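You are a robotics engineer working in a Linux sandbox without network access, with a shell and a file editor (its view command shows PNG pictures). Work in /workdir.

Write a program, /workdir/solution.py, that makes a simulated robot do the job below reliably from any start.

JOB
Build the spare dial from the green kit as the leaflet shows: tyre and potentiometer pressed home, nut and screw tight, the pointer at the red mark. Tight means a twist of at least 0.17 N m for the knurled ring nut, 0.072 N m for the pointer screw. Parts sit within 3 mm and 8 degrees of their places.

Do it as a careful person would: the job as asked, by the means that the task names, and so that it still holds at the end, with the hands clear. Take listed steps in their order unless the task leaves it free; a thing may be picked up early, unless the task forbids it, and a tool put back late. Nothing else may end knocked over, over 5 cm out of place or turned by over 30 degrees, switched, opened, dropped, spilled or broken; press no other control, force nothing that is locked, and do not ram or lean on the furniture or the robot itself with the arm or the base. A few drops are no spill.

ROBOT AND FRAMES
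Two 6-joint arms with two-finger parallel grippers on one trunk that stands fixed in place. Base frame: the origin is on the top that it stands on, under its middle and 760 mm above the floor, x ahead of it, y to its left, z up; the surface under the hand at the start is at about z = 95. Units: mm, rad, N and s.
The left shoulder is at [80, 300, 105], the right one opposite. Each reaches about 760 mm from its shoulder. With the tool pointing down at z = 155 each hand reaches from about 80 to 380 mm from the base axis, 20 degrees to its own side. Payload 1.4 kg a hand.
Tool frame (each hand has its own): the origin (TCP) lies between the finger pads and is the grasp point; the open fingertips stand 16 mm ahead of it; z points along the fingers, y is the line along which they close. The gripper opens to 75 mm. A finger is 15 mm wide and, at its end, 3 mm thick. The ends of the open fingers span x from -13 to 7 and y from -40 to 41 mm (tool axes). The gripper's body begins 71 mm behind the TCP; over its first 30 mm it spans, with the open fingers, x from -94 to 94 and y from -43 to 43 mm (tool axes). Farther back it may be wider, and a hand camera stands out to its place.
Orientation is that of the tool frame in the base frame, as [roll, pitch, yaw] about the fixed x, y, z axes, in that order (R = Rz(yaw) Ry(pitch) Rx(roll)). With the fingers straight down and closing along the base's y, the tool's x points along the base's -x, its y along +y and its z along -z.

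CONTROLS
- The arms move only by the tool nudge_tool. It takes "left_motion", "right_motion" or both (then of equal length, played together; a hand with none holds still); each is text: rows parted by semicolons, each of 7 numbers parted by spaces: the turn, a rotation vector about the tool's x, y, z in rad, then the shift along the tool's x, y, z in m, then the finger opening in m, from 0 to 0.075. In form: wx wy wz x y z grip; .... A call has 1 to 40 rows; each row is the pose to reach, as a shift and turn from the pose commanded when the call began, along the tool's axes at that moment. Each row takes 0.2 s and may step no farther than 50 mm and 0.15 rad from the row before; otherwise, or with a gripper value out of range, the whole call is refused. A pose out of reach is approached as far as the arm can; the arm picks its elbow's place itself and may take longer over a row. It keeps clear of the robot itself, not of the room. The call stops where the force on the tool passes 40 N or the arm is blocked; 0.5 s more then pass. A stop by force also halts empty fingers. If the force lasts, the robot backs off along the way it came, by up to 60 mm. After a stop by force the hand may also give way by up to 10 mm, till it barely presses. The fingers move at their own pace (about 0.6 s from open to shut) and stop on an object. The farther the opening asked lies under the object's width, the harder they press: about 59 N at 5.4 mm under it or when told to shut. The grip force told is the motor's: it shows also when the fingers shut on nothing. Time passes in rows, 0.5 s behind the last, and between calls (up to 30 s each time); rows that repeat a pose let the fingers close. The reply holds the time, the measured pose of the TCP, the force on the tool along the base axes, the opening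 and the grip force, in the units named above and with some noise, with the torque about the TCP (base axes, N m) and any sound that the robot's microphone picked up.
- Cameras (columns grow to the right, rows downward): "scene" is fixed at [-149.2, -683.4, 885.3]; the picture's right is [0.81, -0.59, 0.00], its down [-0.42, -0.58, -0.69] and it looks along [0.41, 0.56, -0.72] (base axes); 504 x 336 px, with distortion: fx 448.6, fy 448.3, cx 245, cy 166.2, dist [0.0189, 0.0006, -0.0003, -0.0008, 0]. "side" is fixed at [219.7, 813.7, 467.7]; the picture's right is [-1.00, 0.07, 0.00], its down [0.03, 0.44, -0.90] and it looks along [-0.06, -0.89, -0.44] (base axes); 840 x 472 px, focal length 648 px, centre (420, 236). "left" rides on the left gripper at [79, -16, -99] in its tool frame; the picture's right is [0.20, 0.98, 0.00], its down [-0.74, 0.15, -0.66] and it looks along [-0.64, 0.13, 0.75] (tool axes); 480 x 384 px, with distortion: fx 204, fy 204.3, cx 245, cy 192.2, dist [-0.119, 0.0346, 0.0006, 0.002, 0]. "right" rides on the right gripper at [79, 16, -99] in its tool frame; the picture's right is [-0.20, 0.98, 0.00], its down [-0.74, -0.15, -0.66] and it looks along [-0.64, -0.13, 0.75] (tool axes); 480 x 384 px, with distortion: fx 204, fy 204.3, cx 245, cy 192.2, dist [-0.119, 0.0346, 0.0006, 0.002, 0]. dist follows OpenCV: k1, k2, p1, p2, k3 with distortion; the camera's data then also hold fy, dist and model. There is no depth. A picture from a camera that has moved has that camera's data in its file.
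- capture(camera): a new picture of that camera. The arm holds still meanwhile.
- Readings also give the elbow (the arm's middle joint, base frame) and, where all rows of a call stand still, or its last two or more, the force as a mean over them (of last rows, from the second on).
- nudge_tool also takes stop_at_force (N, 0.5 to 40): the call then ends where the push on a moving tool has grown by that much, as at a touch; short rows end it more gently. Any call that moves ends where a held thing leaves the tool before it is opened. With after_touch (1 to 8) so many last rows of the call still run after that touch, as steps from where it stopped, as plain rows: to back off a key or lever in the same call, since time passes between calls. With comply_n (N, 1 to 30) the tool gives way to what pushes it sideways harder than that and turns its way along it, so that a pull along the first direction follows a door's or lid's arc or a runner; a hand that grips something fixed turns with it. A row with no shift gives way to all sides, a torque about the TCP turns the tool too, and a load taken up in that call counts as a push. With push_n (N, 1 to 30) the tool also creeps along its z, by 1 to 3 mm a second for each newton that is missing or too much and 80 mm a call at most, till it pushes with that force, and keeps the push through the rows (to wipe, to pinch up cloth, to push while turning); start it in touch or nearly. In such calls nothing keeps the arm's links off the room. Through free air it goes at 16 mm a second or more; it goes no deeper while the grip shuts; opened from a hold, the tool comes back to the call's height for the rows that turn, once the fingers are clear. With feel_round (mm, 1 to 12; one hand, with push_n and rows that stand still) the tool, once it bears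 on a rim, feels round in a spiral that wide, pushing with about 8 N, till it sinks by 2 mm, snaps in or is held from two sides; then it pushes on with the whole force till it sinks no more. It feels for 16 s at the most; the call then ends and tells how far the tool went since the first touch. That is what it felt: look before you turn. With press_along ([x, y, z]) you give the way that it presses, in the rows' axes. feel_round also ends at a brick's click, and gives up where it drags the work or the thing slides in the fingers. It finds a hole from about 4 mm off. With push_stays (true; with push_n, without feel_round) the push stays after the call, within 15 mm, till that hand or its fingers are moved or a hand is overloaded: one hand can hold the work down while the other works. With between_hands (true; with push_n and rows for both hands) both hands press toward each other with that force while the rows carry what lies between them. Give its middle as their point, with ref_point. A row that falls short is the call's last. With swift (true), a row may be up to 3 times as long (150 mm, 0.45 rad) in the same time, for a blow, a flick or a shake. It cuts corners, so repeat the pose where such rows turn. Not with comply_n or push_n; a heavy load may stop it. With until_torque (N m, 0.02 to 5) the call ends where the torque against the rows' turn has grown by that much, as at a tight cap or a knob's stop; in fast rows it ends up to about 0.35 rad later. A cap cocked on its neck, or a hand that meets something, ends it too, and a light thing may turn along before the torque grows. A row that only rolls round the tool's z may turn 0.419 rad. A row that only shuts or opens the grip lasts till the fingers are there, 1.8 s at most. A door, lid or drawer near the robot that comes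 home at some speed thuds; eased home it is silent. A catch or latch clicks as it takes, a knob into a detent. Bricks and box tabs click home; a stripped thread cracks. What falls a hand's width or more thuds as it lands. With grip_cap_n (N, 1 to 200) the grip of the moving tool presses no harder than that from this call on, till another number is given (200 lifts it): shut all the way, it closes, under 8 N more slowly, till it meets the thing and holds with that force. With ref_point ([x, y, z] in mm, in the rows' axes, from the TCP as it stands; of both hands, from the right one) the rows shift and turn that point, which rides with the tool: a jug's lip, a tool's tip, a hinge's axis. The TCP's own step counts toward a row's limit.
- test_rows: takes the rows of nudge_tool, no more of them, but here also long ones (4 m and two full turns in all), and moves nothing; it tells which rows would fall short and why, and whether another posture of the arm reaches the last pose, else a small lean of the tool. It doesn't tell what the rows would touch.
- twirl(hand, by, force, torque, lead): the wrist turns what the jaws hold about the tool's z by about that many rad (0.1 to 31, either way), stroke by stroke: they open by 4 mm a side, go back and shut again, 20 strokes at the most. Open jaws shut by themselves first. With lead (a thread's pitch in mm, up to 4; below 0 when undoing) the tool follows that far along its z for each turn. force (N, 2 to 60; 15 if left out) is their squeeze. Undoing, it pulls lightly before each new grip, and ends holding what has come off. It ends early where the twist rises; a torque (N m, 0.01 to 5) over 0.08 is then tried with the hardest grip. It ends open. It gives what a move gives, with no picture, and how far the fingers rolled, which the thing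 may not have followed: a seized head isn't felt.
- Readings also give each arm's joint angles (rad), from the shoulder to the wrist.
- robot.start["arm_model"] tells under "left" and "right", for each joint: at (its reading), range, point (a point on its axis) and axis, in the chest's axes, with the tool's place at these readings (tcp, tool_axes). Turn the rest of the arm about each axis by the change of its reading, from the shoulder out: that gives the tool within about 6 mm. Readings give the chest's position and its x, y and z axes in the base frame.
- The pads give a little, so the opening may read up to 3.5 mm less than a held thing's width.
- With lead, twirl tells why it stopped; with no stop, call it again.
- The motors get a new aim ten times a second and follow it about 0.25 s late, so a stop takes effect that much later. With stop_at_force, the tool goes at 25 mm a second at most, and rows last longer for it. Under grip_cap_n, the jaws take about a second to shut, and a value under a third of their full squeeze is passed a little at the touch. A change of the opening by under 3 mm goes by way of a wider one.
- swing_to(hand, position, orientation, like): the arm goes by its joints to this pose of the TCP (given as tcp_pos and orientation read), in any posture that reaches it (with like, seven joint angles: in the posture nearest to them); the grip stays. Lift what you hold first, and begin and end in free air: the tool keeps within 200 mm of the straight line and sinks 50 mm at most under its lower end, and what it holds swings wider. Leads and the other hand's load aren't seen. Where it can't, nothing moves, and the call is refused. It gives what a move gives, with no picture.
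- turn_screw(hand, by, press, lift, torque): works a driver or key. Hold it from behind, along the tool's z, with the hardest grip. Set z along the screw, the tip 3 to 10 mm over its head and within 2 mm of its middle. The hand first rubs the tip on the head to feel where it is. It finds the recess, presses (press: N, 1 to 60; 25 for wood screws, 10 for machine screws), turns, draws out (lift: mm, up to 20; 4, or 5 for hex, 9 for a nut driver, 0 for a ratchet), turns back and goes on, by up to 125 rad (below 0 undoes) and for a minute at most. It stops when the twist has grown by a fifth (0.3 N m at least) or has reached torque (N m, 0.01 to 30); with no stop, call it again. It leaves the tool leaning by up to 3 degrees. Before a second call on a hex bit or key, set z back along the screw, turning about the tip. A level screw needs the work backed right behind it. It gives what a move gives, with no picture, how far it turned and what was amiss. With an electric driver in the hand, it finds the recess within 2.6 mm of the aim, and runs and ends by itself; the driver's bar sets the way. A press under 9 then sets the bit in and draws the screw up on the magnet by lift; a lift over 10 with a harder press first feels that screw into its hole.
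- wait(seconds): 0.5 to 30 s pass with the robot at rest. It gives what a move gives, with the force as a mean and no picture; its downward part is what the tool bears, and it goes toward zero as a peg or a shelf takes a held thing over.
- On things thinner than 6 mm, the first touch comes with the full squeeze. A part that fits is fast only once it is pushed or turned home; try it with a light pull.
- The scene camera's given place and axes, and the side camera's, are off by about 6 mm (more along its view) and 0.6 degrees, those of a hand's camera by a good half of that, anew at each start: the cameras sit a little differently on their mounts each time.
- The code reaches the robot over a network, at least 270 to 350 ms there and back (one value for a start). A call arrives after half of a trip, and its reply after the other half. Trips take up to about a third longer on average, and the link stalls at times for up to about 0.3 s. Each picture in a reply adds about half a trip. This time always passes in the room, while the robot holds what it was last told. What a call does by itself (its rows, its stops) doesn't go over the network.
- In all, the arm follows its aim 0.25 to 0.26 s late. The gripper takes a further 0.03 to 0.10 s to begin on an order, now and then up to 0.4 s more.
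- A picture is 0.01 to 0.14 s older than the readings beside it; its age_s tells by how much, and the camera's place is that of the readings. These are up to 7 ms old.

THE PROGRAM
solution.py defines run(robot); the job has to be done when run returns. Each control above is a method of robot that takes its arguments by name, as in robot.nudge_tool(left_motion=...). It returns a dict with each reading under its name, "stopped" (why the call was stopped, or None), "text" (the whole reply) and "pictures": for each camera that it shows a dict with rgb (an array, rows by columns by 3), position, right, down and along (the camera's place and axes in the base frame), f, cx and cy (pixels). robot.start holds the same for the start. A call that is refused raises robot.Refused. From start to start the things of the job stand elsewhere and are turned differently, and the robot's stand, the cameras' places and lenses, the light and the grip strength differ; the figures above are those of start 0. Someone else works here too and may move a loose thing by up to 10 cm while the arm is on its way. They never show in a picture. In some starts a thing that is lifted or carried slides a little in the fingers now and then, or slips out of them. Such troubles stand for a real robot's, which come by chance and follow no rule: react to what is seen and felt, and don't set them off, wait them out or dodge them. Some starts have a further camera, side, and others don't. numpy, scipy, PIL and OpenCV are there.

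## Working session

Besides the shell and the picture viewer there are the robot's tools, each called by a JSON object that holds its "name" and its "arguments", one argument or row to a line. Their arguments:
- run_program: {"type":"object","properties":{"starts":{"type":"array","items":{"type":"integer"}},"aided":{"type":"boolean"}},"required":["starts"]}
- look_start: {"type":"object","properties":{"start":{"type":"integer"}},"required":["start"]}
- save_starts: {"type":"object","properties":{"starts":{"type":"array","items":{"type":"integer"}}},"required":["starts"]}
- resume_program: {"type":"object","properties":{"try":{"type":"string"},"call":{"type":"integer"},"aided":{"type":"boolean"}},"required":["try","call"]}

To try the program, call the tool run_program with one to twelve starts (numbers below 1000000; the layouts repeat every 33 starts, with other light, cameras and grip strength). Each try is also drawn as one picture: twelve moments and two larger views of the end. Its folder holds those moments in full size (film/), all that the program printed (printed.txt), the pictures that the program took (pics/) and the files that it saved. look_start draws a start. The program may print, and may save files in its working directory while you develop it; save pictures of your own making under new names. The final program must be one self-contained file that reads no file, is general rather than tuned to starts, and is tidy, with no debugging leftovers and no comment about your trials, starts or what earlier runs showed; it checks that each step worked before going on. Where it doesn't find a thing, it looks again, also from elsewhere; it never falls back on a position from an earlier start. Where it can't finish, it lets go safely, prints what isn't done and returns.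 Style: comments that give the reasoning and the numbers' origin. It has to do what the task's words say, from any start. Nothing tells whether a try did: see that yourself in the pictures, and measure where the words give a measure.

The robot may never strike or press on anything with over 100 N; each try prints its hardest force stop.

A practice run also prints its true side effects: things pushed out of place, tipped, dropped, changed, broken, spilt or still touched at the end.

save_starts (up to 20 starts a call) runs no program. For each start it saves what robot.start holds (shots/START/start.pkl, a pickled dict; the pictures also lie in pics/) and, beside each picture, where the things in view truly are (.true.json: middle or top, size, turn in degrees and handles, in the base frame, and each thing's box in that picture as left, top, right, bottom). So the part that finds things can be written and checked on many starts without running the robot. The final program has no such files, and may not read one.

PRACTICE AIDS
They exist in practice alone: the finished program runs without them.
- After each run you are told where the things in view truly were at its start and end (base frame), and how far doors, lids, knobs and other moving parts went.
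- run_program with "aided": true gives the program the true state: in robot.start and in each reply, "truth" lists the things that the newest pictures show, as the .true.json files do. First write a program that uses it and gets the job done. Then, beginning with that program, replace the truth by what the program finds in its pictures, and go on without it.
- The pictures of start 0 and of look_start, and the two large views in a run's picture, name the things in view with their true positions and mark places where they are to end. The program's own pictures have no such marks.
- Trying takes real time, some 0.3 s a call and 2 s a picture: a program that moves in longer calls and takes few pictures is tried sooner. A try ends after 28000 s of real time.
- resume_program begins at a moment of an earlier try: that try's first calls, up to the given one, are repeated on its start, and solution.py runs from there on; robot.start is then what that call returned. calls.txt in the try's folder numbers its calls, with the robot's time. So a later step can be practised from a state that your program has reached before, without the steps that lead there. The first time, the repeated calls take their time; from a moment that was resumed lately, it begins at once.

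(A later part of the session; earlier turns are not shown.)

```bash
cd /workdir; cat src/e_see.py src/f_cell.py src/g_plan.py
```

```text
# ---------------------------------------------------------------------------- seeing the parts

COLOURS = ['yellow', 'blue', 'red', 'green', 'dark', 'white']
# The board as the backdrop of the parts, set a little low so that it never hides their lower rims.
BACKDROP = Part('board', [box(*BOARD, 0, BOARD_TOP - 3, 'green')] + FITTINGS[1:], T=np.eye(4))
FAR = 420       # mm from the camera; beyond, a nut has too few pixels to be told from a pointer


def tints(c):
    """How much of each of the COLOURS a pixel has, so scaled that a step of 1 is beyond doubt."""
    R, G, B = np.moveaxis(c, -1, 0)
    total = R + G + B + 15
    light = np.log(total)
    return np.stack([(R + G - 2 * B) / total / 0.1, (B - G) / total / 0.05, (R - G) / total / 0.04,
                     (G - R) / total / 0.05, -light / 0.2, light / 0.08], -1)


def colour_cast(view):
    """The tints of grey in this picture: nearly all that is not green in it is grey."""
    c = view.img[::6, ::6].reshape(-1, 3)
    return np.median(tints(c[greenness(c) <= np.percentile(greenness(c), 40)]), 0)


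def first_hits(eye, P, part, T, others):
    """For rays from eye through P, in the frame of the part at T: at which multiple of its length
    each first meets a solid, and that solid's colour as a row of flags."""
    scene = [(solid, np.eye(4)) for solid in part.solids]
    for other in others:
        A = inv(other.T) @ T
        scene += [(solid, A) for solid in other.solids]
    hits = np.array([s.entry(apply(A, eye), (P - eye) @ A[:3, :3].T) for s, A in scene])
    hits[hits < 0] = np.inf
    palette = np.array([[solid.colour == c for c in COLOURS] for solid, _ in scene], float)
    return hits.min(0), palette[hits.argmin(0)] * np.isfinite(hits.min(0))[:, None]


class Outline:
    """The edges of a part at the pose T that a view shows, with the colours due on their sides."""

    def __init__(self, view, part, T, others=()):
        eye = apply(inv(T), view.T[:3, 3])
        px = norm(eye) / view.f[0]                      # the size of a pixel there, in mm
        P, D = joined([piece for solid in part.solids for piece in solid.edges(eye, 2.5 * px)])
        side = np.cross(P - eye, D)
        side *= 0.7 * px / (norm(side)[:, None] + 1e-9)
        first, colours = first_hits(eye, np.vstack([P, P - side, P + side]), part, T, others)
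        _, before, behind = colours.reshape(3, len(P), -1)
        uv, n = across(view, apply(T, P), D @ T[:3, :3].T)
        clear = first[:len(P)] > 1 - 0.4 / norm(eye)    # nothing lies before the edge
        k = clear & view.shows(uv - n) & view.shows(uv + n)
        self.view, self.P, self.D, self.due = view, P[k], D[k], (before - behind)[k]
        self.due /= np.maximum(np.abs(self.due).sum(1, keepdims=True), 1)
        self.coloured = self.due.any(1)
        self.in_sight = k.sum() / max(clear.sum(), 0.3 * len(P))

    def pixels(self, T):
        return across(self.view, apply(T, self.P), self.D @ T[:3, :3].T)

    def agrees(self, before, behind):
        """For colours of shape (edge points, any, 3): whether they step as they should."""
        step = ((tints(before) - tints(behind)) * self.due[:, None]).sum(-1)
        return ~self.coloured[:, None] | (step > 1)

    def marks(self, T, reach):
        """Edge points, and the pixels and normals of the edges found next to them."""
        uv, n = self.pixels(T)
        offset, strength = find_edges(self.view, uv, n, reach, self.agrees)
        uv = uv + offset[:, None] * n
        k = (strength > 0) & self.view.shows(uv)
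        return self.P[k], uv[k], n[k]

    def scores(self, T, shifts):
        """How well the picture bears the outline out when that is shifted by so many px: 0 to 1."""
        uv, n = self.pixels(T)
        before, behind = (self.view.colours((uv + 1.3 * s * n)[:, None] + shifts) for s in (-1, 1))
        strength = norm(before - behind) / (norm(before + behind) / 2 + 25)
        weight = np.where(self.coloured, 1, 0.4)
        return weight @ (np.minimum(strength / 0.15, 1) * self.agrees(before, behind)) / weight.sum()


def fit_part(views, part, T, cov, others=(), reaches=(3, 2), start=None):
    """The part's pose from its edges and a prior, and the share of its edges that were found."""
    outlines = []

    def measure(T, reach):
        outlines[:] = [o for o in (Outline(v, part, T, others) for v in views) if len(o.P)]
        marks = [(o.view, *o.marks(T, reach)) for o in outlines]

        def errors(T):
            return np.concatenate([[]] + [((view.project(apply(T, P)) - uv) * n).sum(1)
                                          for view, P, uv, n in marks])
        return errors, 0.9

    T, _, errors = fit_pose(T, cov, measure, reaches, start)
    return T, (np.abs(errors) < 0.8).sum() / max(sum(len(o.P) for o in outlines), 20)


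def slide_search(view, part, guesses, span, others=()):
    """The guesses, each slid level by up to span mm to where it fits best; the best first."""
    found = []
    for T in guesses:
        outline = Outline(view, part, T, others)
        if outline.in_sight > 0.4 and len(outline.P) > 10:
            middle = apply(T, outline.P.mean(0))
            step = 1.4 * norm(middle - view.T[:3, 3]) / view.f[0]
            r = np.arange(-(span // step), span // step + 1) * step
            ways = np.array([(x, y, 0) for x in r for y in r if np.hypot(x, y) <= span])
            scores = outline.scores(T, view.project(middle + ways) - view.project(middle))
            found.append((scores.max(), shifted(T, ways[scores.argmax()])))
    return [T for _, T in sorted(found, key=lambda f: -f[0])]


def likeness(view, part, T, others=()):
    """How well the part's colours lie where the pose T has them, and not round it: up to 1."""
    eye, hull = apply(inv(T), view.T[:3, 3]), part.hull
    middle = (hull.min(0) + hull.max(0)) / 2
    axes = view.T[:3, :2].T @ T[:3, :3]                 # the picture's, in the part's frame
    ray = (middle - eye) / norm(middle - eye)
    axes = np.linalg.qr((axes - np.outer(axes @ ray, ray)).T)[0].T
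    extent = (hull - middle) @ axes.T
    grid = np.meshgrid(*np.linspace(extent.min(0) - 6, extent.max(0) + 6, 40).T)
    P = middle + np.reshape(grid, (2, -1)).T @ axes
    uv = view.project(apply(T, P))
    k = view.shows(uv, 0)
    if k.sum() < 300:
        return 0.0
    due = first_hits(eye, P[k], part, T, others)[1]
    found = tints(view.colours(uv[k][None])[0]) - colour_cast(view)
    found[:, :2] = np.clip(found[:, :2] - 0.8, 0, 1.5)  # yellow and blue are there or not
    own = [i for i in (0, 1) if part.coloured(COLOURS[i])]
    own = own or [i for i in (3, 4, 5) if (i == 3 or part.coloured(COLOURS[i])) and due[:, i].std() > 0.1]
    fits = [np.mean((due[:, i] - due[:, i].mean()) * found[:, i])
            / (due[:, i].std() * found[:, i].std() + 1e-3) for i in own]
    return max(np.mean(fits or 0.6), 0)


def turned_by_red(views, part, T, others=()):
    """T turned about the part's axis to where its red mark or copper tab shows, and whether it was
    seen. Where the mark is hidden, it counts that it shows nowhere else."""
    mark = part.coloured('red')[0]
    P = np.array([(*p, mark.z1) for p in mark.outline])
    P = np.vstack([(2 * P + P.mean(0)) / 3, (P + np.roll(P, 1, 0) + P.mean(0)) / 3])
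    turns = np.arange(0, 360, 2) * DEG
    P = np.vstack([P @ rot(EZ * turn).T for turn in turns])
    plain = Part(part.name, [solid for solid in part.solids if solid is not mark])
    votes = np.full(len(turns), 1e-3)
    for view in views:
        uv = view.project(apply(T, P))
        seen = view.shows(uv) & (first_hits(apply(inv(T), view.T[:3, 3]), P, plain, T, others)[0] > 1)
        if seen.any():
            c = tints(view.colours(uv[None])[0])
            red = np.minimum(c[:, 2], c[:, 2] + 1 - 0.6 * c[:, 0])      # brass is not red
            red = red - max(np.percentile(red[seen], 70), colour_cast(view)[2])
            votes += (seen * np.clip(red - 0.4, -0.2, 2)).reshape(len(turns), -1).mean(1)
    peak = np.maximum(votes - 0.6 * votes.max(), 0) * (np.cos(turns - turns[votes.argmax()]) > 0.7)
    best = np.angle(peak @ np.exp(1j * turns) + 1e-9 * np.exp(1j * turns[votes.argmax()]))
    return T @ upright((0, 0, 0), best), votes.max()


def stands(T):
    return tilt_of(T) < 6 * DEG


def rested(part, T):
    """T raised or lowered until the part rests on the bench or the board."""
    rims = [np.linspace((*a, z), (*b, z), 5) for solid in part.solids for z in (solid.z0, solid.z1)
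            for a, b in zip(solid.outline, np.roll(solid.outline, 1, 0))]
    P = apply(T, np.vstack(rims + [(0, 0, 0)]))
    return shifted(T, EZ * (floor_under(P) - P[:, 2]).max())


def postures(part, fallen):
    """The ways in which a part may lie: upright, or else propped on an edge or on its side."""
    yaws = np.arange(0, 360, 20)
    if not fallen:
        return [rot(EZ * yaw * DEG) for yaw in (yaws if part.flats else [0])]
    leans = {'pointer': [(tilt, roll) for tilt in (20, 40) for roll in range(0, 360, 45)]
             + [(90, 0), (90, 90), (90, 270), (180, 0)],
             'potentiometer': [(90, 45), (90, 135)], 'screw': [(102, 0)], 'screwdriver': [(100, 0)],
             }.get(part.name, [(15, 0)])
    return [rot(EZ * yaw * DEG) @ rot(EX * tilt * DEG) @ rot(EZ * roll * DEG)
            for yaw in yaws for tilt, roll in leans]


def odd_spots(view, part, others):
    """Pixels where something stands out from bench or board that no known thing explains."""
    known = copy.copy(view)
    known.hidden = view.hidden.copy()
    for other in others:
        for solid in other.solids[other is BACKDROP:]:
            hide(known, apply(other.T, Part('', [solid]).hull), margin=1)
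    cell = 2.0
    grid = np.stack(np.broadcast_arrays(np.arange(-230, 160, cell)[:, None],
                                        np.arange(-400, 380, cell), BOARD_TOP), -1)
    uv = view.project(grid)
    c = view.colours(uv)
    odd = tints(c) - tints(cv2.medianBlur(c.astype(np.uint8), 51).astype(np.float32))
    bright = [i for i in (0, 1) if part.coloured(COLOURS[i])]       # yellow, blue
    odd = np.clip((odd[..., bright].max(-1) if bright else norm(odd[..., 3:5])) - 0.8, 0, 3)
    odd = cv2.GaussianBlur((odd * known.shows(uv)).astype(np.float32), (0, 0),
                           part.solids[0].outline[:, 0].max() / 1.5 / cell)
    peaks = np.argwhere((odd == cv2.dilate(odd, np.ones((13, 13)))) & (odd > 0.15))
    peaks = [(i, j) for i, j in peaks if norm(grid[i, j] - view.T[:3, 3]) < FAR]
    return [uv[p] for p in sorted(peaks, key=lambda p: -odd[p])[:5]]


def refit(views, part, T, others):
    """Fits a loose part from near T. Returns how well the newest view bears it out, up to 1, and
    the pose. One that stands is kept level and placed by the newest picture alone, so that the
    hand meets it as its own camera sees it."""
    if stands(T):
        cov = spread((4, 4, 0.2), (0.1, 0.1, 15 if part.flats else 0.1))
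        T, share = fit_part(views[-1:], part, upright(T[:3, 3], yaw_of(T)), cov, others)
    else:
        T, share = fit_part(views, part, T, spread(3, 8), others, (4, 3, 2))
    return np.sqrt(share * likeness(views[-1], part, T, others)), T


def search(view, part, others, fallen):
    """The best match of a part anywhere on the bench in this view, given as by refit."""
    middle = part.hull.mean(0)
    best = (0, None)
    for uv in odd_spots(view, part, others):
        guesses = []
        for R in postures(part, fallen):
            T = pose(view.on_plane(uv, BOARD_TOP), R)
            for _ in range(2):
                at = apply(rested(part, T), middle)
                T = shifted(T, (view.on_plane(uv, at[2]) - at) * (1, 1, 0))
            guesses.append(rested(part, T))
        span = 8 + 0.3 * np.ptp(part.hull[:, 0])
        guesses = slide_search(view, part, guesses, span, others)[:24]
        for T in sorted(guesses, key=lambda T: -likeness(view, part, T, others))[:5 if fallen else 2]:
            for _ in range(2):
                quality, T = refit([view], part, rested(part, T), others)
            if quality > best[0] and abs(rested(part, T)[2, 3] - T[2, 3]) < 4:
                best = (quality, T)
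    return best


# ---------------------------------------------------------------------------- room to move

# What stands on and round the board, in the kit's frame; triangulated from hand-camera pictures.
FLOOR = [box(-400, 600, -900, 325, -50, 0), box(*BOARD, 0, BOARD_TOP)]
FITTINGS = [box(-49, 49, -54, 54, 0, 17),                           # nest
            Round(12, 0, 24, at=(68, 118)), Round(14, 0, 50, at=(65, 212)),    # scale's post, holder
            Round(9, 0, 28, at=(-30, -100)), Round(9, 0, 30, at=(-30, -212)),  # washer's, screw's
            Round(5, 0, 18, at=(-30, -156))]                                   # nut's peg
FURNITURE = [box(-12, 330, -1100, -299, 78, 96), Round(18, 0, 80, at=(12, -325)),   # shelf, its leg
             box(5, 330, -1100, -400, 96, 125),                     # switch and wiring on the shelf
             box(130, 240, -370, -295, 96, 215),                    # battery
             box(200, 700, 400, 900, -200, 260)]                    # cabinet
FURNITURE += [box(130 + 0.78 * z, 400, -145, 275, z, z + 20) for z in range(0, 300, 20)]   # leaflet
RED_LEAD = np.vstack([line(a, b, 10, 0)[0] for a, b in (
    ((23, -400, 105), (28, -292, 98)), ((28, -292, 98), (64, -271, 89)),
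    ((64, -271, 89), (112, -251, 107)), ((112, -251, 107), (140, -258, 160)),
    ((140, -258, 160), (150, -300, 205)))])

# The hand as balls (x, y, z, radius): one finger, with y from half the opening, and the rest.
FINGER_BALLS = np.array([(x, y, z, r) for xs, y, z, r in (
    ((5, 0, -5), 1.4, 14, 1.8), ((5, -2, -10), 2, 8, 2.6), ((4, -6, -16), 2.8, 0, 3.4),
    ((3, -10, -24), 3.8, -11, 4.6), ((0, -18, -37), 8, -30, 9), ((-4, -30, -58), 12, -52, 13))
    for x in xs])
BODY_BALLS = np.array([(x, y, -86, 20) for x in (-75, -45, -15) for y in (-34, 0, 34)]
                      + [(30, 0, -112, 20), (-44, 0, -130, 36), (*WRIST, 48)])


def balls_of(hand, q, opening, load=True):
    """The arm at the readings q as balls in the kit's frame: the hand's, then the links'."""
    T = hand.true_pose(q)
    read, points, axes = hand.chain.forward(q)
    fingers = [(FINGER_BALLS + (0, opening / 2, 0, 0)) * (1, sign, 1, 1) for sign in (-1, 1)]
    own = np.vstack(fingers + [BODY_BALLS, (*hand.lens[:3, 3], 22)])
    own[:, :3] = apply(T, own[:, :3])
    if hand.held and load:
        P = apply(T @ hand.hold, HULLS[hand.held])
        own = np.vstack([own, np.c_[P, np.zeros(len(P))]])
    links = np.vstack([np.linspace(points[0] - (0, 0, 30), points[1], 2),      # base
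                       np.linspace(points[1], points[2], 7)[1:],               # upper arm
                       np.linspace(points[2], points[3], 7)[1:], points[4]])   # forearm, wrist motor
    links = np.vstack([apply(hand.base, links[:8]), apply(T @ inv(read), links[8:])])
    return own, np.c_[links, np.full(len(links), 42.0)]


def gap(a, b):
    """The least distance between two sets of balls."""
    return (norm(a[:, None, :3] - b[:, :3]) - a[:, 3:] - b[:, 3]).min()


class Cell:
    """Both arms and what they must keep clear of."""

    def __init__(self, robot, kit):
        self.robot = robot
        self.hands = [Hand(robot, side, kit) for side in ('left', 'right')]
        self.places = {}        # each part's pose where it was last seen, unless it is in a hand
        self.pole = [Round(50, 0, 700, at=inv(kit)[:2, 3])]       # the robot's own camera mast

    def other(self, hand):
        return self.hands[hand is self.hands[0]]

    def room(self, hand, qs, opening, ignore=(), load=True, alone=False):
        """For each of the joint readings qs: the gap to small things, to the bench, and to the rest."""
        arms = [balls_of(hand, q, opening, load) for q in qs]
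        balls = np.array([np.vstack([own, links[8:]]) for own, links in arms])
        P, radius = balls[..., :3], balls[..., 3]
        small = distance(FITTINGS, P)
        for name, T in self.places.items():
            if name not in ignore:
                small = np.minimum(small, distance(SHAPES[name], apply(inv(T), P)))
        large = np.minimum(distance(FURNITURE + self.pole, P),
                           norm(P[..., None, :] - RED_LEAD).min(-1) - 4)
        large = (large - radius).min(1)
        other = self.other(hand)
        others = np.vstack(balls_of(other, other.q, other.width))
        for i, (own, links) in enumerate(arms):
            large[i] = min(large[i], gap(own, links[:6]),
                           gap(balls[i], others[-15:-13] if alone else others) - 15)
        return np.c_[(small - radius).min(1), (distance(FLOOR, P) - radius).min(1), large]

    def route(self, hand, goal, opening):
        """Joint readings to pass through on the way to goal, with a finger's breadth of room."""
        ends = self.room(hand, [hand.q, goal], opening)
        wanted = np.array([14, 14, 18.0])

        def free(a, b):
            qs = joint_steps(hand, a, b, 12)
            tips = np.array([hand.true_pose(q)[:3, 3] for q in [hand.q, goal] + qs])
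            # Next to its ends the way may be as tight as they are.
            near = ends - 2 + 0.15 * norm(tips[2:, None] - tips[:2])[..., None]
            return (self.room(hand, qs, opening) >= np.minimum(wanted, near.min(1))).all()

        if free(hand.q, goal):
            return [goal]
        rises = [[q for q in self.above(hand, end) if free(end, q)] for end in (hand.q, goal)]
        middle = hand.true_pose((hand.q + goal) / 2)
        detours = [hand.reading_for(pointing_down((x, y, z), heading_of(middle), pitch * DEG))
                   for z, pitch in ((130, 0), (180, 20)) for x in (-30, -100)
                   for y in middle[1, 3] + np.array([0, -80, 80])]
        length = lambda way: np.abs(np.diff([hand.q] + way, axis=0)).max(1).sum()
        for vias in ([[]], [[q] for q in detours if q is not None]):
            ways = [[a] + via + [b, goal] for a in rises[0] for b in rises[1] for via in vias]
            for way in sorted(ways, key=length)[:60]:
                if all(free(a, b) for a, b in zip(way[:-2], way[1:-1])):
                    return way
        raise Trouble(f'the {hand.side} hand finds no free way')

    def above(self, hand, q):
        """Readings over the pose of q. The wrist's range ends at 160 mm unless the tool leans."""
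        T = hand.true_pose(q)
        out = T[:3, 3] - apply(hand.base, hand.chain.points[0])
        out = out * (1, 1, 0) / norm(out[:2])
        found = [q]
        for z, back, lean in ((75, 0, 0), (105, 0, 0), (135, 0, 0), (135, 50, 0), (165, 10, 15),
                              (195, 30, 25)):
            if z > T[2, 3] + 10:
                way = np.r_[(z - T[2, 3]) * EZ - back * out, np.cross(out, EZ) * lean * DEG]
                found.append(hand.reading_for(moved(T, way), q))
        return [q for q in found if q is not None]

    def travel(self, hand, T, opening=None):
        """Takes the hand to the true pose T round all obstacles, and the fingers to opening."""
        goal = hand.reading_for(T)
        if goal is None:
            raise Trouble(f'the {hand.side} hand cannot reach a place')
        opening = hand.opening if opening is None else opening
        width = hand.width if hand.held else max(hand.width, opening)
        aims, at = [], hand.q
        for q in self.route(hand, goal, width):
            if q is not at:
                aims += [hand.chain.forward(s)[0] for s in joint_steps(hand, at, q, 38)]
                aims.append(aims[-1])       # lest the arm, which trails, cut the corner
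                at = q
        aims.pop()
        while aims:
            rows, aims = aims[:40], aims[40:]
            if hand.send(rows, [opening] * len(rows)):
                raise Trouble(f'the {hand.side} hand was stopped on its way')
        hand.trim()


def joint_steps(hand, a, b, step):
    """Readings from a to b, so close that the tool goes about step mm, or 0.125 rad, at most."""
    poses = [hand.chain.forward(q)[0] for q in np.linspace(a, b, 5)]
    ways = np.array([between(A, B) for A, B in zip(poses, poses[1:])])
    count = int(4 * max(norm(ways[:, :3]).max() / step, norm(ways[:, 3:]).max() / 0.125)) + 1
    return list(np.linspace(a, b, count + 1)[1:])


# ---------------------------------------------------------------------------- choosing a grasp

TIP = 16.5      # the fingertips ahead of the TCP: 16 as told, and the pads' skin

# How each part is held: the fingertips' height over its underside, its width there, the opening
# to come in with, and the step between the headings that suit it, in degrees.
GRASPS = {'tyre': (3, 57, 75, 15), 'potentiometer': (46.5, 8, 26, 90), 'scale': (-3, 56, 72, 15),
          'washer': (-1.5, 23, 36, 15), 'nut': (2, 24, 36, 15), 'pointer': (4.5, 19, 33, 90),
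          'screw': (10.3, 9, 20, 15), 'screwdriver': (52, 33, 55, 15)}
ROUND = ('tyre', 'washer', 'nut', 'screw', 'screwdriver')    # these may be mounted at any turn


def rate(cell, hand, name, T, rise):
    """How well the hand can come down by rise to T with its fingers round the part; below 0 not."""
    q = hand.reading_for(T)
    over = None if q is None else hand.reading_for(shifted(T, rise * EZ), q)
    if over is None:
        return -99.0
    qs = [q, (q + over) / 2, over]
    small, floor, large = cell.room(hand, qs, GRASPS[name][2], [name], False, True).min(0)
    leeway = min(hand.chain.leeway(q), hand.chain.leeway(over))
    # Full marks from 8 mm to small things, 24 mm to furniture and 0.25 rad to the joints' ends.
    marks = np.minimum([(small - 1) / 7, (large - 6) / 18, (leeway - 0.03) / 0.22, floor * 99], 1)
    return marks.min() + 0.2 * marks.mean() * (marks.min() > 0)


def grasps_of(name, pitches=(0,)):
    """The tool's poses in the part's frame."""
    height, _, _, step = GRASPS[name]
    tips = [pointing_down((0, 0, height), heading * DEG, pitch * DEG)
            for pitch in pitches for heading in range(0, 360, step)]
    return [T @ pose((0, 0, -TIP)) for T in tips]


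def choose(cell, name, start, goal, rise, hands=None):
    """The best (marks, hand, grasp, goal) to take the part from start to goal in one go."""
    best = (0, None, None, None)
    for hand in hands or cell.hands:
        grasps = grasps_of(name)
        picks = np.array([rate(cell, hand, name, start @ G, 30) for G in grasps])
        if picks.max() <= 0:
            continue
        puts = np.array([rate(cell, hand, name, goal @ G, rise) for G in grasps])
        for i, G in enumerate(grasps):
            for k in range(len(grasps)) if name in ROUND else [i]:
                if min(picks[i], puts[k]) > 0:
                    # The camera sees most of the board when it looks along it, toward the middle.
                    at = start @ G
                    view = np.cos(heading_of(at) - np.arctan2(-at[1, 3], 150 - at[0, 3]))
                    turn = abs(wrap(heading_of(at) - heading_of(goal @ grasps[k])))
                    marks = min(picks[i], puts[k]) + 0.2 * (picks[i] + puts[k]) + 0.1 * view - 0.03 * turn
                    if marks > best[0]:
                        best = (marks, hand, G, goal @ grasps[k] @ inv(G))
    return best
```

```bash
cd /workdir; for f in dev/mk.sh dev/rec.py dev/e5.py dev/e6.py dev/sim.py dev/fixed.py dev/fnd.py dev/t.py; do echo "#### $f"; cat $f; done; ls runs runs/* | head -120
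```

```text
#### dev/mk.sh
#!/bin/bash
# mk.sh experiment.py : a development build
cd /workdir; cat src/[a-y]_*.py dev/rec.py dev/$1 > solution.py; python3 -m py_compile solution.py; date
#### dev/rec.py


# ---- development only: records every call
import pickle, time, traceback
np.set_printoptions(precision=2, suppress=True, linewidth=170)
class Recorder:
    def __init__(s, robot):
        s.robot, s.start, s.Refused, s.log = robot, robot.start, robot.Refused, [dict(name='start', r=robot.start)]
        s.truth = {}; s.see(robot.start)
    def see(s, r):
        t = r.get('truth')
        if t:
            for x in (t['things'] if isinstance(t, dict) else t): s.truth[x['name']] = x
    def __getattr__(s, name):
        def call(**kw):
            r = getattr(s.robot, name)(**kw)
            s.log.append(dict(name=name, kw=kw, r=r)); s.see(r)
            return r
        return call
    def mark(s, **kw): s.log[-1].update(kw)
    def save(s): pickle.dump(s.log, open('log.pkl', 'wb'))
def run(robot):
    global REC
    REC = Recorder(robot); t0 = time.time()
    try: main(REC)
    except Exception: traceback.print_exc(file=__import__('sys').stdout)
    finally:
        REC.save(); print('real', round(time.time()-t0), 'cpu', round(time.process_time()))
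TN={'tyre':'small tyre','potentiometer':'spare potentiometer','nut':'knurled ring nut','pointer':'spare pointer knob','scale':'scale disc','washer':'dial washer','screw':'pointer screw'}
def true_place(t,name,ky):
    c=np.array(t['centre'])-[265,ky,0]; T=upright((c[0],c[1],t['foot_top_z'][0]),(t['yaw']+90)*DEG)
    return T@pose({'pointer':(0,-12.5,0),'potentiometer':(-3,0,0)}.get(name,(0,0,0)))
def extra(r):
    return ' / '.join(l for l in r['text'].split('\n') if not l.startswith(('left','right','chest','time','stops so')))
class _P(pickle.Pickler):
    def persistent_id(s, o): return 'robot' if isinstance(o, Recorder) else o.__name__ if isinstance(o, type) and o.__name__ in globals() and o.__module__ == __name__ else None
class _U(pickle.Unpickler):
    def persistent_load(s, k): return REC if k == 'robot' else globals()[k]
def checkpoint(name, obj):
    _P(open(f'cp_{name}.pkl', 'wb')).dump((obj, REC.truth)); print(f'[{name} at call {len(REC.log)-1}]')
def restore(path):
    obj, REC.truth = _U(open(path, 'rb')).load(); return obj
#### dev/e5.py
def main(robot):
    import os; print(os.path.exists('/workdir/runs/006_start5/log.pkl'), os.getcwd())
    st = robot.start
    kit = find_board([View(st['pictures'][c]) for c in ('scene','side') if c in st['pictures']])
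    c = Cell(robot, kit); L, R = c.hands
    ky = robot.truth['scale disc']['centre'][1]-118
    c.places.update(foot=upright((0,0,18)),screw=upright((-30,-212,20)),screwdriver=upright((65,212,12)),washer=upright((-30,-100,24)))
    def update(*names):
        for n in names:
            if TN.get(n) in robot.truth and n != 'screw': c.places[n] = true_place(robot.truth[TN[n]], n, ky)
    update(*TN)
    def look(h, tag):
        v = h.look(); robot.mark(tag=tag, T=v.T, tool=v.tool, side=h.side, width=h.width, seat=h.camera_seat(), hold=getattr(h,'hold',None), located=v.located)
    def park(h):
        s = 1 if h is L else -1
        T = h.base @ pointing_down(h.chain.points[0]*(1,1,0)+(140, s*170, 150), s*50*DEG)
        if norm(h.tool[:3,3]-T[:3,3]) > 40: c.travel(h, T)
    for h in c.hands:
        T = h.tool; out = (T[:3,3]-apply(h.base, h.chain.points[0]))*(1,1,0); r = norm(out); out /= r
        h.go(moved(T, np.r_[35*EZ-out*min(100, r-200), np.cross(out,EZ)*10*DEG]))
    c.travel(R, pointing_down((-60,-190,175), 40*DEG, 10*DEG)); look(R,'first')
    c.travel(R, pointing_down((-20,-140,110), 60*DEG)); look(R,'second'); park(R)
    c.travel(L, pointing_down((20,100,185), -20*DEG, 15*DEG)); look(L,'first')
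    c.travel(L, pointing_down((0,40,130), -30*DEG)); look(L,'second')
    Z=dict(tyre=(18,36,25),potentiometer=(18,36,25),scale=(48,77,6),washer=(56,77,4),nut=(62,77,6),pointer=(64,77,15),screw=(69,79,5),screwdriver=(81,83,0))
    for n,(z,entry,push) in Z.items():
        checkpoint(n, c)
        for k in range(3):
            start = c.places[n]
            m,h,G,goal = choose(c, n, start, upright((0,0,z)), entry-z+11)
            park(c.other(h))
            c.travel(h, shifted(start@G, 35*EZ), GRASPS[n][2]); look(h, n+' hover'); update(n)
            if norm(between(start, c.places[n])[:3]) < 3: break
            print('moved', n)
        T = c.places[n]@G
        h.go(shifted(T, 16*EZ)); look(h, n+' near'); h.settle(shifted(T, 14*EZ), 1.2)
        h.go(T, 8); h.settle(T); look(h, n+' round'); h.settle(T)
        h.grip(0); h.held = n; h.hold = inv(h.tool)@c.places.pop(n)
        axis = np.array([0,0,GRASPS[n][0]+2]); h.hold[1,3] -= apply(h.hold, axis)[1]
        print(n, h.side, 'heading', round(heading_of(T)/DEG), '>', round(heading_of(goal@G)/DEG), 'width', h.width, h.reply[h.side+'_grip_force'], 'hold', apply(h.hold, axis)); look(h, n+' gripped')
        h.go(shifted(T, (50 if n=='screwdriver' else 28)*EZ), 10); look(h, n+' lifted')
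        def tool_at(height):
            A = upright((0,0,height), yaw_of(goal))@G
            A[:2,3] -= apply(A@h.hold, axis)[:2]; A[2,3] += height-(A@h.hold)[2,3]; return A
        c.travel(h, tool_at(entry+(15 if z<50 else 9))); look(h, n+' over')
        h.go(tool_at(entry+4), 8); look(h, n+' entry'); h.settle(tool_at(entry+4), 0.7); look(h, n+' entry2')
        checkpoint(n+'_in', c)
        print('  before', (h.tool@h.hold)[:3,3], h.width)
        if n == 'screwdriver':
            r = robot.turn_screw(hand=h.side, by=40, press=10, torque=0.1); h.note(r); h.aim = h.read
        else:
            h.send([h.aim]*3, push_n=push, feel_round=4)
        print('  in', (h.tool@h.hold)[:3,3], h.force, h.width, h.reply['time'], extra(h.reply)); look(h, n+' in')
        if n == 'nut':
            r = robot.twirl(hand=h.side, by=30, force=15, torque=0.22, lead=1.5); h.note(r); h.aim = h.read; h.opening = h.width
            print('  twirl', (h.tool@h.hold)[:3,3], h.force, h.width, h.reply['time'], extra(h.reply)); look(h, 'nut twirled')
        if n == 'screwdriver':
            h.go(shifted(h.tool, 8*EZ)); look(h, 'end'); break
        c.places[n] = upright((0,0,dict(washer=52,nut=54).get(n,z))); h.held = None
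        h.grip(GRASPS[n][2]); h.go(shifted(h.tool, (max(entry-z,10)+12)*EZ), 15); look(h, n+' left')
        t = robot.truth.get(TN[n]); print('  truth', t and (np.array(t['centre'])-[265,ky,0], t['yaw'], t['tilt'], t['foot_top_z']))
#### dev/e6.py
def main(robot):
    c = restore('/workdir/runs/007_start14/cp_nut_in.pkl'); L, R = c.hands; h = L
    def look(h, tag):
        v = h.look(); robot.mark(tag=tag, T=v.T, tool=v.tool, side=h.side, width=h.width, seat=h.camera_seat(), hold=getattr(h,'hold',None), located=v.located)
    def tr(n):
        t = robot.truth.get(TN[n]); return f"{np.array(t['centre'])-[265,50,0]} {t['yaw']} {t['tilt']} {t['foot_top_z']}"
    def st(): return f"t{h.reply['time']} tcp{h.tool[:3,3]} tilt{np.arccos(-h.tool[2,2])/DEG:.1f} q6 {h.q[5]:.2f} w{h.width} g{h.reply['left_grip_force']} M{h.reply['left_moment']} F{h.force} {str(h.reply['stopped'])[:60]} {h.reply.get('heard','')}"
    h.send([h.aim]*3, push_n=6, feel_round=4); look(h,'nut in'); print(st(), tr('nut'))
    h.held = None; h.grip(34)
    z = 57+TIP
    mid = np.arctan2(*(-apply(h.base, h.chain.points[0]))[1::-1])
    def arc(a, b, step):
        n = int(abs(b-a)/step)+1
        return [h.chain.forward(h.reading_for(pointing_down((0,0,z), mid+x)))[0] for x in np.linspace(a,b,n+1)[1:]]
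    now = lambda: wrap(heading_of(h.tool)-mid)
    print('q6', [h.reading_for(pointing_down((0,0,z), mid+x)) for x in (-1.75,0,1.75)])
    A = 1.7; at = now()
    for k in range(18):
        step = 0.3 if k%2 else 0.2
        rows = [h.aim]*2+arc(at, A, 0.35); rows += rows[-1:]
        h.send(rows, [34]*len(rows), swift=True); look(h,'back'); print(k,'back', st(), '|', tr('nut'), tr('tyre'))
        turn = arc(A,-A,step); rows = [h.aim]*3+turn
        stopped = h.send(rows, [22.5]*len(rows), swift=True, until_torque=0.12); print('  turn', st()); at = -A
        if k<3: look(h,'turned'); print('     ', tr('nut'), tr('tyre'))
        if stopped:
            at = now(); look(h,'stopped'); print('     ', tr('nut'), extra(h.reply))
            if robot.truth[TN['nut']]['foot_top_z'][0] < 54.6: break
    rows = [h.aim]*2+arc(at, 1.0, 0.35); rows += rows[-1:]
    h.send(rows, [34]*len(rows), swift=True); look(h,'back'); print(st(), tr('nut'))
    checkpoint('seated', c)
    h.grip(0); print(st())
    for k in range(1,17):
        h.send(arc(1.0-.1*(k-1), 1.0-.1*k, 0.04)); look(h,'tight'); print('  ',k, st(), robot.truth[TN['nut']]['yaw'])
        if 'crack' in h.reply['text'] or abs(h.reply['left_moment'][2])>1.2: break
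    h.grip(34); h.go(shifted(h.tool, 30*EZ)); look(h,'end')
#### dev/sim.py
"""A kinematic stand-in for the robot, to catch bugs before a run: no physics, the start's pictures."""
import pickle,sys,json,glob,numpy as np,os
os.makedirs('/tmp/simcwd',exist_ok=True); os.chdir('/tmp/simcwd')
sys.path.insert(0,'/workdir'); import solution as S
from scipy.spatial.transform import Rotation
class Sim:
    class Refused(Exception): pass
    def __init__(s,n):
        s.start=pickle.load(open(f'/workdir/shots/{n}/start.pkl','rb'))
        s.start['truth']=[t for f in glob.glob(f'/workdir/shots/{n}/pics/*.true.json') for t in json.load(open(f))['things']]
        s.r={k:v for k,v in s.start.items() if k not in('pictures','truth')}; s.ch={k:S.Chain(s.start,k) for k in('left','right')}; s.calls=0; s.pics=0
    def nudge_tool(s,**kw):
        s.r=dict(s.r); s.calls+=1
        for k in s.ch:
            if k+'_motion' not in kw: continue
            A=S.pose(s.r[k+'_tcp_pos'],Rotation.from_euler('xyz',s.r[k+'_orientation']).as_matrix()); q=np.array(s.r[k+'_joint angles'])[S.JOINTS]; last=A
            rows=kw[k+'_motion'].split(';'); assert len(rows)<=40
            for row in rows:
                v=np.array(row.split(),float); T=A@S.pose(v[3:6]*1000,S.rot(v[:3])); d=S.between(last,T); last=T
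                assert S.norm(d[:3])<=50 and S.norm(d[3:])<=.15,('step',d); q=s.ch[k].inverse(T,q); assert q is not None
            s.r[k+'_tcp_pos']=T[:3,3]; s.r[k+'_orientation']=Rotation.from_matrix(T[:3,:3]).as_euler('xyz'); s.r[k+'_joint angles']=np.insert(q,2,0); s.r[k+'_width']=v[6]*1000
            s.r['time']+=.8+.2*len(rows)
        return s.r
    def capture(s,camera): s.pics+=1; return dict(pictures=s.start['pictures'])
    def twirl(s,**k): return s.r
    def turn_screw(s,**k): return s.r
    def wait(s,**k): return s.r
S.Hand.locate=lambda s,v:(setattr(v,'located',False),setattr(v,'tool',s.tool))
for n in sys.argv[1:]:
    r=Sim(int(n)); S.run(r); print('==',n,r.calls,'calls',r.pics,'pics',r.r['time'],'s')
#### dev/fixed.py
exec(open('fing0.py').read())
def fixed(s,c):
    v=View(start(s)['pictures'][c]); kit=upright((265,kit_y(s),0)); T=inv(kit)@v.T
    v.T,info,n=fit_board(v,T,spread(6,.6),(12,8,5,3,2)); return v
def boxpts(x0,x1,y0,y1,z0,z1,step=6):
    c=[(x,y,z) for x in(x0,x1) for y in(y0,y1) for z in(z0,z1)]
    return np.vstack([line(a,b,step,0)[0] for a in c for b in c if a<b and sum(np.not_equal(a,b))==1])
def views5(s,_c={}):
    if not _c: _c.update(pickle.load(open('/workdir/dev/views5.pkl','rb')))
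    out=[]
    for d in _c[s]:
        v=View.__new__(View); v.__dict__.update(d); v.img=cv2.GaussianBlur(v.rgb.astype(np.float32),(0,0),.5); out.append(v)
    return out
def caps(run):
    L=pickle.load(open(f'/workdir/runs/{run}/log.pkl','rb')); out=[]
    for i,e in enumerate(L):
        if e['name']=='capture' and 'T' in e:
            v=View(list(e['r']['pictures'].values())[0]); v.__dict__.update({k:e[k] for k in e if k not in('r','kw','name')}); v.i=i; v.truth=e['r'].get('truth'); out.append(v)
    return L,out
def extra(r):
    return ' / '.join(l for l in r['text'].split('\n') if not l.startswith(('left','right','chest','time','stops so')))
def vtruth(v,name,ky=50):
    t=v.truth; t=[x for x in (t['things'] if isinstance(t,dict) else t) if x['name']==TN.get(name)]
    return true_place(t[0],name,ky) if t else None
def masked(v):
    h=Hand.__new__(Hand); h.camera_seat=lambda:v.seat; h.seatings=1; h.width=v.width; h.hide_gripper(v); return v
def show(v,name,T,others=(),R=45,k=4,marks=True):
    o=Outline(v,name,T,others); uv,n=o.pixels(T); c=v.project(apply(T,HULLS[name].mean(0)))
    c=np.clip(c,R,v.size-R)
    return draw(v,[uv[o.coloured],uv[~o.coloured]],k,(*(c-R),*(c+R)),gamma=.6,r=16)
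#### dev/fnd.py
exec(open('fixed.py').read())
def world(get,ky):
    W={p.name:p for p in kit_parts()}
    for n,p in W.items():
        t=get(TN.get(n))
        if p.stand: p.T=upright(p.stand)
        elif t is not None:
            p.T=true_place(t,n,ky); p.tilt=t['tilt']; p.c=np.array(t['centre'])-[265,ky,0]
    W['dial']=Part('dial',list(FOOT),T=np.eye(4)); return W
def sets():
    for s in (5,6,8,10,13,14):
        for i,v in enumerate(views5(s)):
            if i<9: yield f'5_{s}_{i}',v,world(lambda n:truth(s).get(n),kit_y(s))
    for s in (3,14,16,31):
        L,V=caps(f'007_start{s}')
        for i,v in enumerate(V):
            if v.tag in('first','second'): yield f'7_{s}_{i}',masked(v),world(lambda n:truth(s).get(n),kit_y(s))
if __name__=='__main__':
  for n in sys.argv[1:]:
    t0=time.time(); good=[];bad=[];absent=[]
    for tag,v,W in sets():
        p=W[n]; others=[BACKDROP,W['dial']]+[q for q in W.values() if q is not p and q.name!='dial' and (q.stand or list(W).index(q.name) in {'tyre':(),'nut':(0,),'potentiometer':(0,4),'pointer':(0,1,4)}[n])]
        vis=Outline(v,p,p.T,others).in_sight; d=norm(v.T[:3,3]-p.T[:3,3])
        sh,T=search(v,p,others,False)
        err=99 if T is None else norm((T[:3,3]-p.T[:3,3])[:2])
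        rec=f'{d:.0f}:'+f'{sh*100:.0f}'
        if err<6:
            if p.keyed:
                sure=0
                if p.coloured('red'): T,sure=turned_by_red([v],p,T,others)
                rec+=f':{wrap(yaw_of(T)-yaw_of(p.T))/DEG:.0f}'+(f'({sure:.1f})' if sure else '')
            good.append(rec)
        elif vis>.7 and d<330: bad.append(tag+' '+rec+f':e{err:.0f}')
        elif sh>.5: absent.append(tag+' '+rec)
    print(n,round(time.time()-t0),'s\n good',*good,'\n BAD',*bad,'\n absent',*absent)
#### dev/t.py
__name__='x'; exec(open('fnd.py').read())
ims=[]
for tag,v,W in sets():
    if tag in('5_13_6','5_13_7','5_8_8','5_6_6','5_10_8','5_14_7'):
        p=W['potentiometer']; others=[BACKDROP,W['dial']]+[q for q in W.values() if q.stand]
        sp=odd_spots(v,p,others); c=v.project(apply(p.T,(0,0,30))); c=np.clip(c,50,v.size-50)
        print(tag,[np.round(s-v.project(apply(p.T,(0,0,35)))) for s in sp], refit([v],p,p.T,others)[0], colour_cast(v)[:3])
        ims.append(draw(v,[np.array(sp).reshape(-1,2),Outline(v,p,p.T,others).pixels(p.T)[0]],4,(*(c-50),*(c+50)),r=20))
mont(ims,3)
runs:
003_start0
004_start0
005_start10
005_start13
005_start14
005_start5
005_start6
005_start8
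006_start10
006_start5
007_start14
007_start16
007_start3
007_start31
008_start14
009_start14

runs/003_start0:
calls.txt
film
film.png
log.pkl
pics
printed.txt
solution.py

runs/004_start0:
calls.txt
film
film.png
log.pkl
pics
printed.txt
solution.py

runs/005_start10:
calls.txt
film
film.png
log.pkl
pics
printed.txt
solution.py

runs/005_start13:
calls.txt
film
film.png
log.pkl
pics
printed.txt
solution.py

runs/005_start14:
calls.txt
film
film.png
log.pkl
pics
printed.txt
solution.py

runs/005_start5:
calls.txt
film
film.png
log.pkl
pics
printed.txt
solution.py

runs/005_start6:
calls.txt
film
film.png
log.pkl
pics
printed.txt
solution.py

runs/005_start8:
calls.txt
film
film.png
log.pkl
pics
printed.txt
solution.py

runs/006_start10:
calls.txt
film
film.png
log.pkl
pics
printed.txt
solution.py

runs/006_start5:
calls.txt
film
film.png
log.pkl
pics
printed.txt
solution.py

runs/007_start14:
calls.txt
cp_nut.pkl
cp_nut_in.pkl
cp_pointer.pkl
cp_pointer_in.pkl
cp_potentiometer.pkl
cp_potentiometer_in.pkl
cp_scale.pkl
cp_scale_in.pkl
cp_screw.pkl
cp_screw_in.pkl
```

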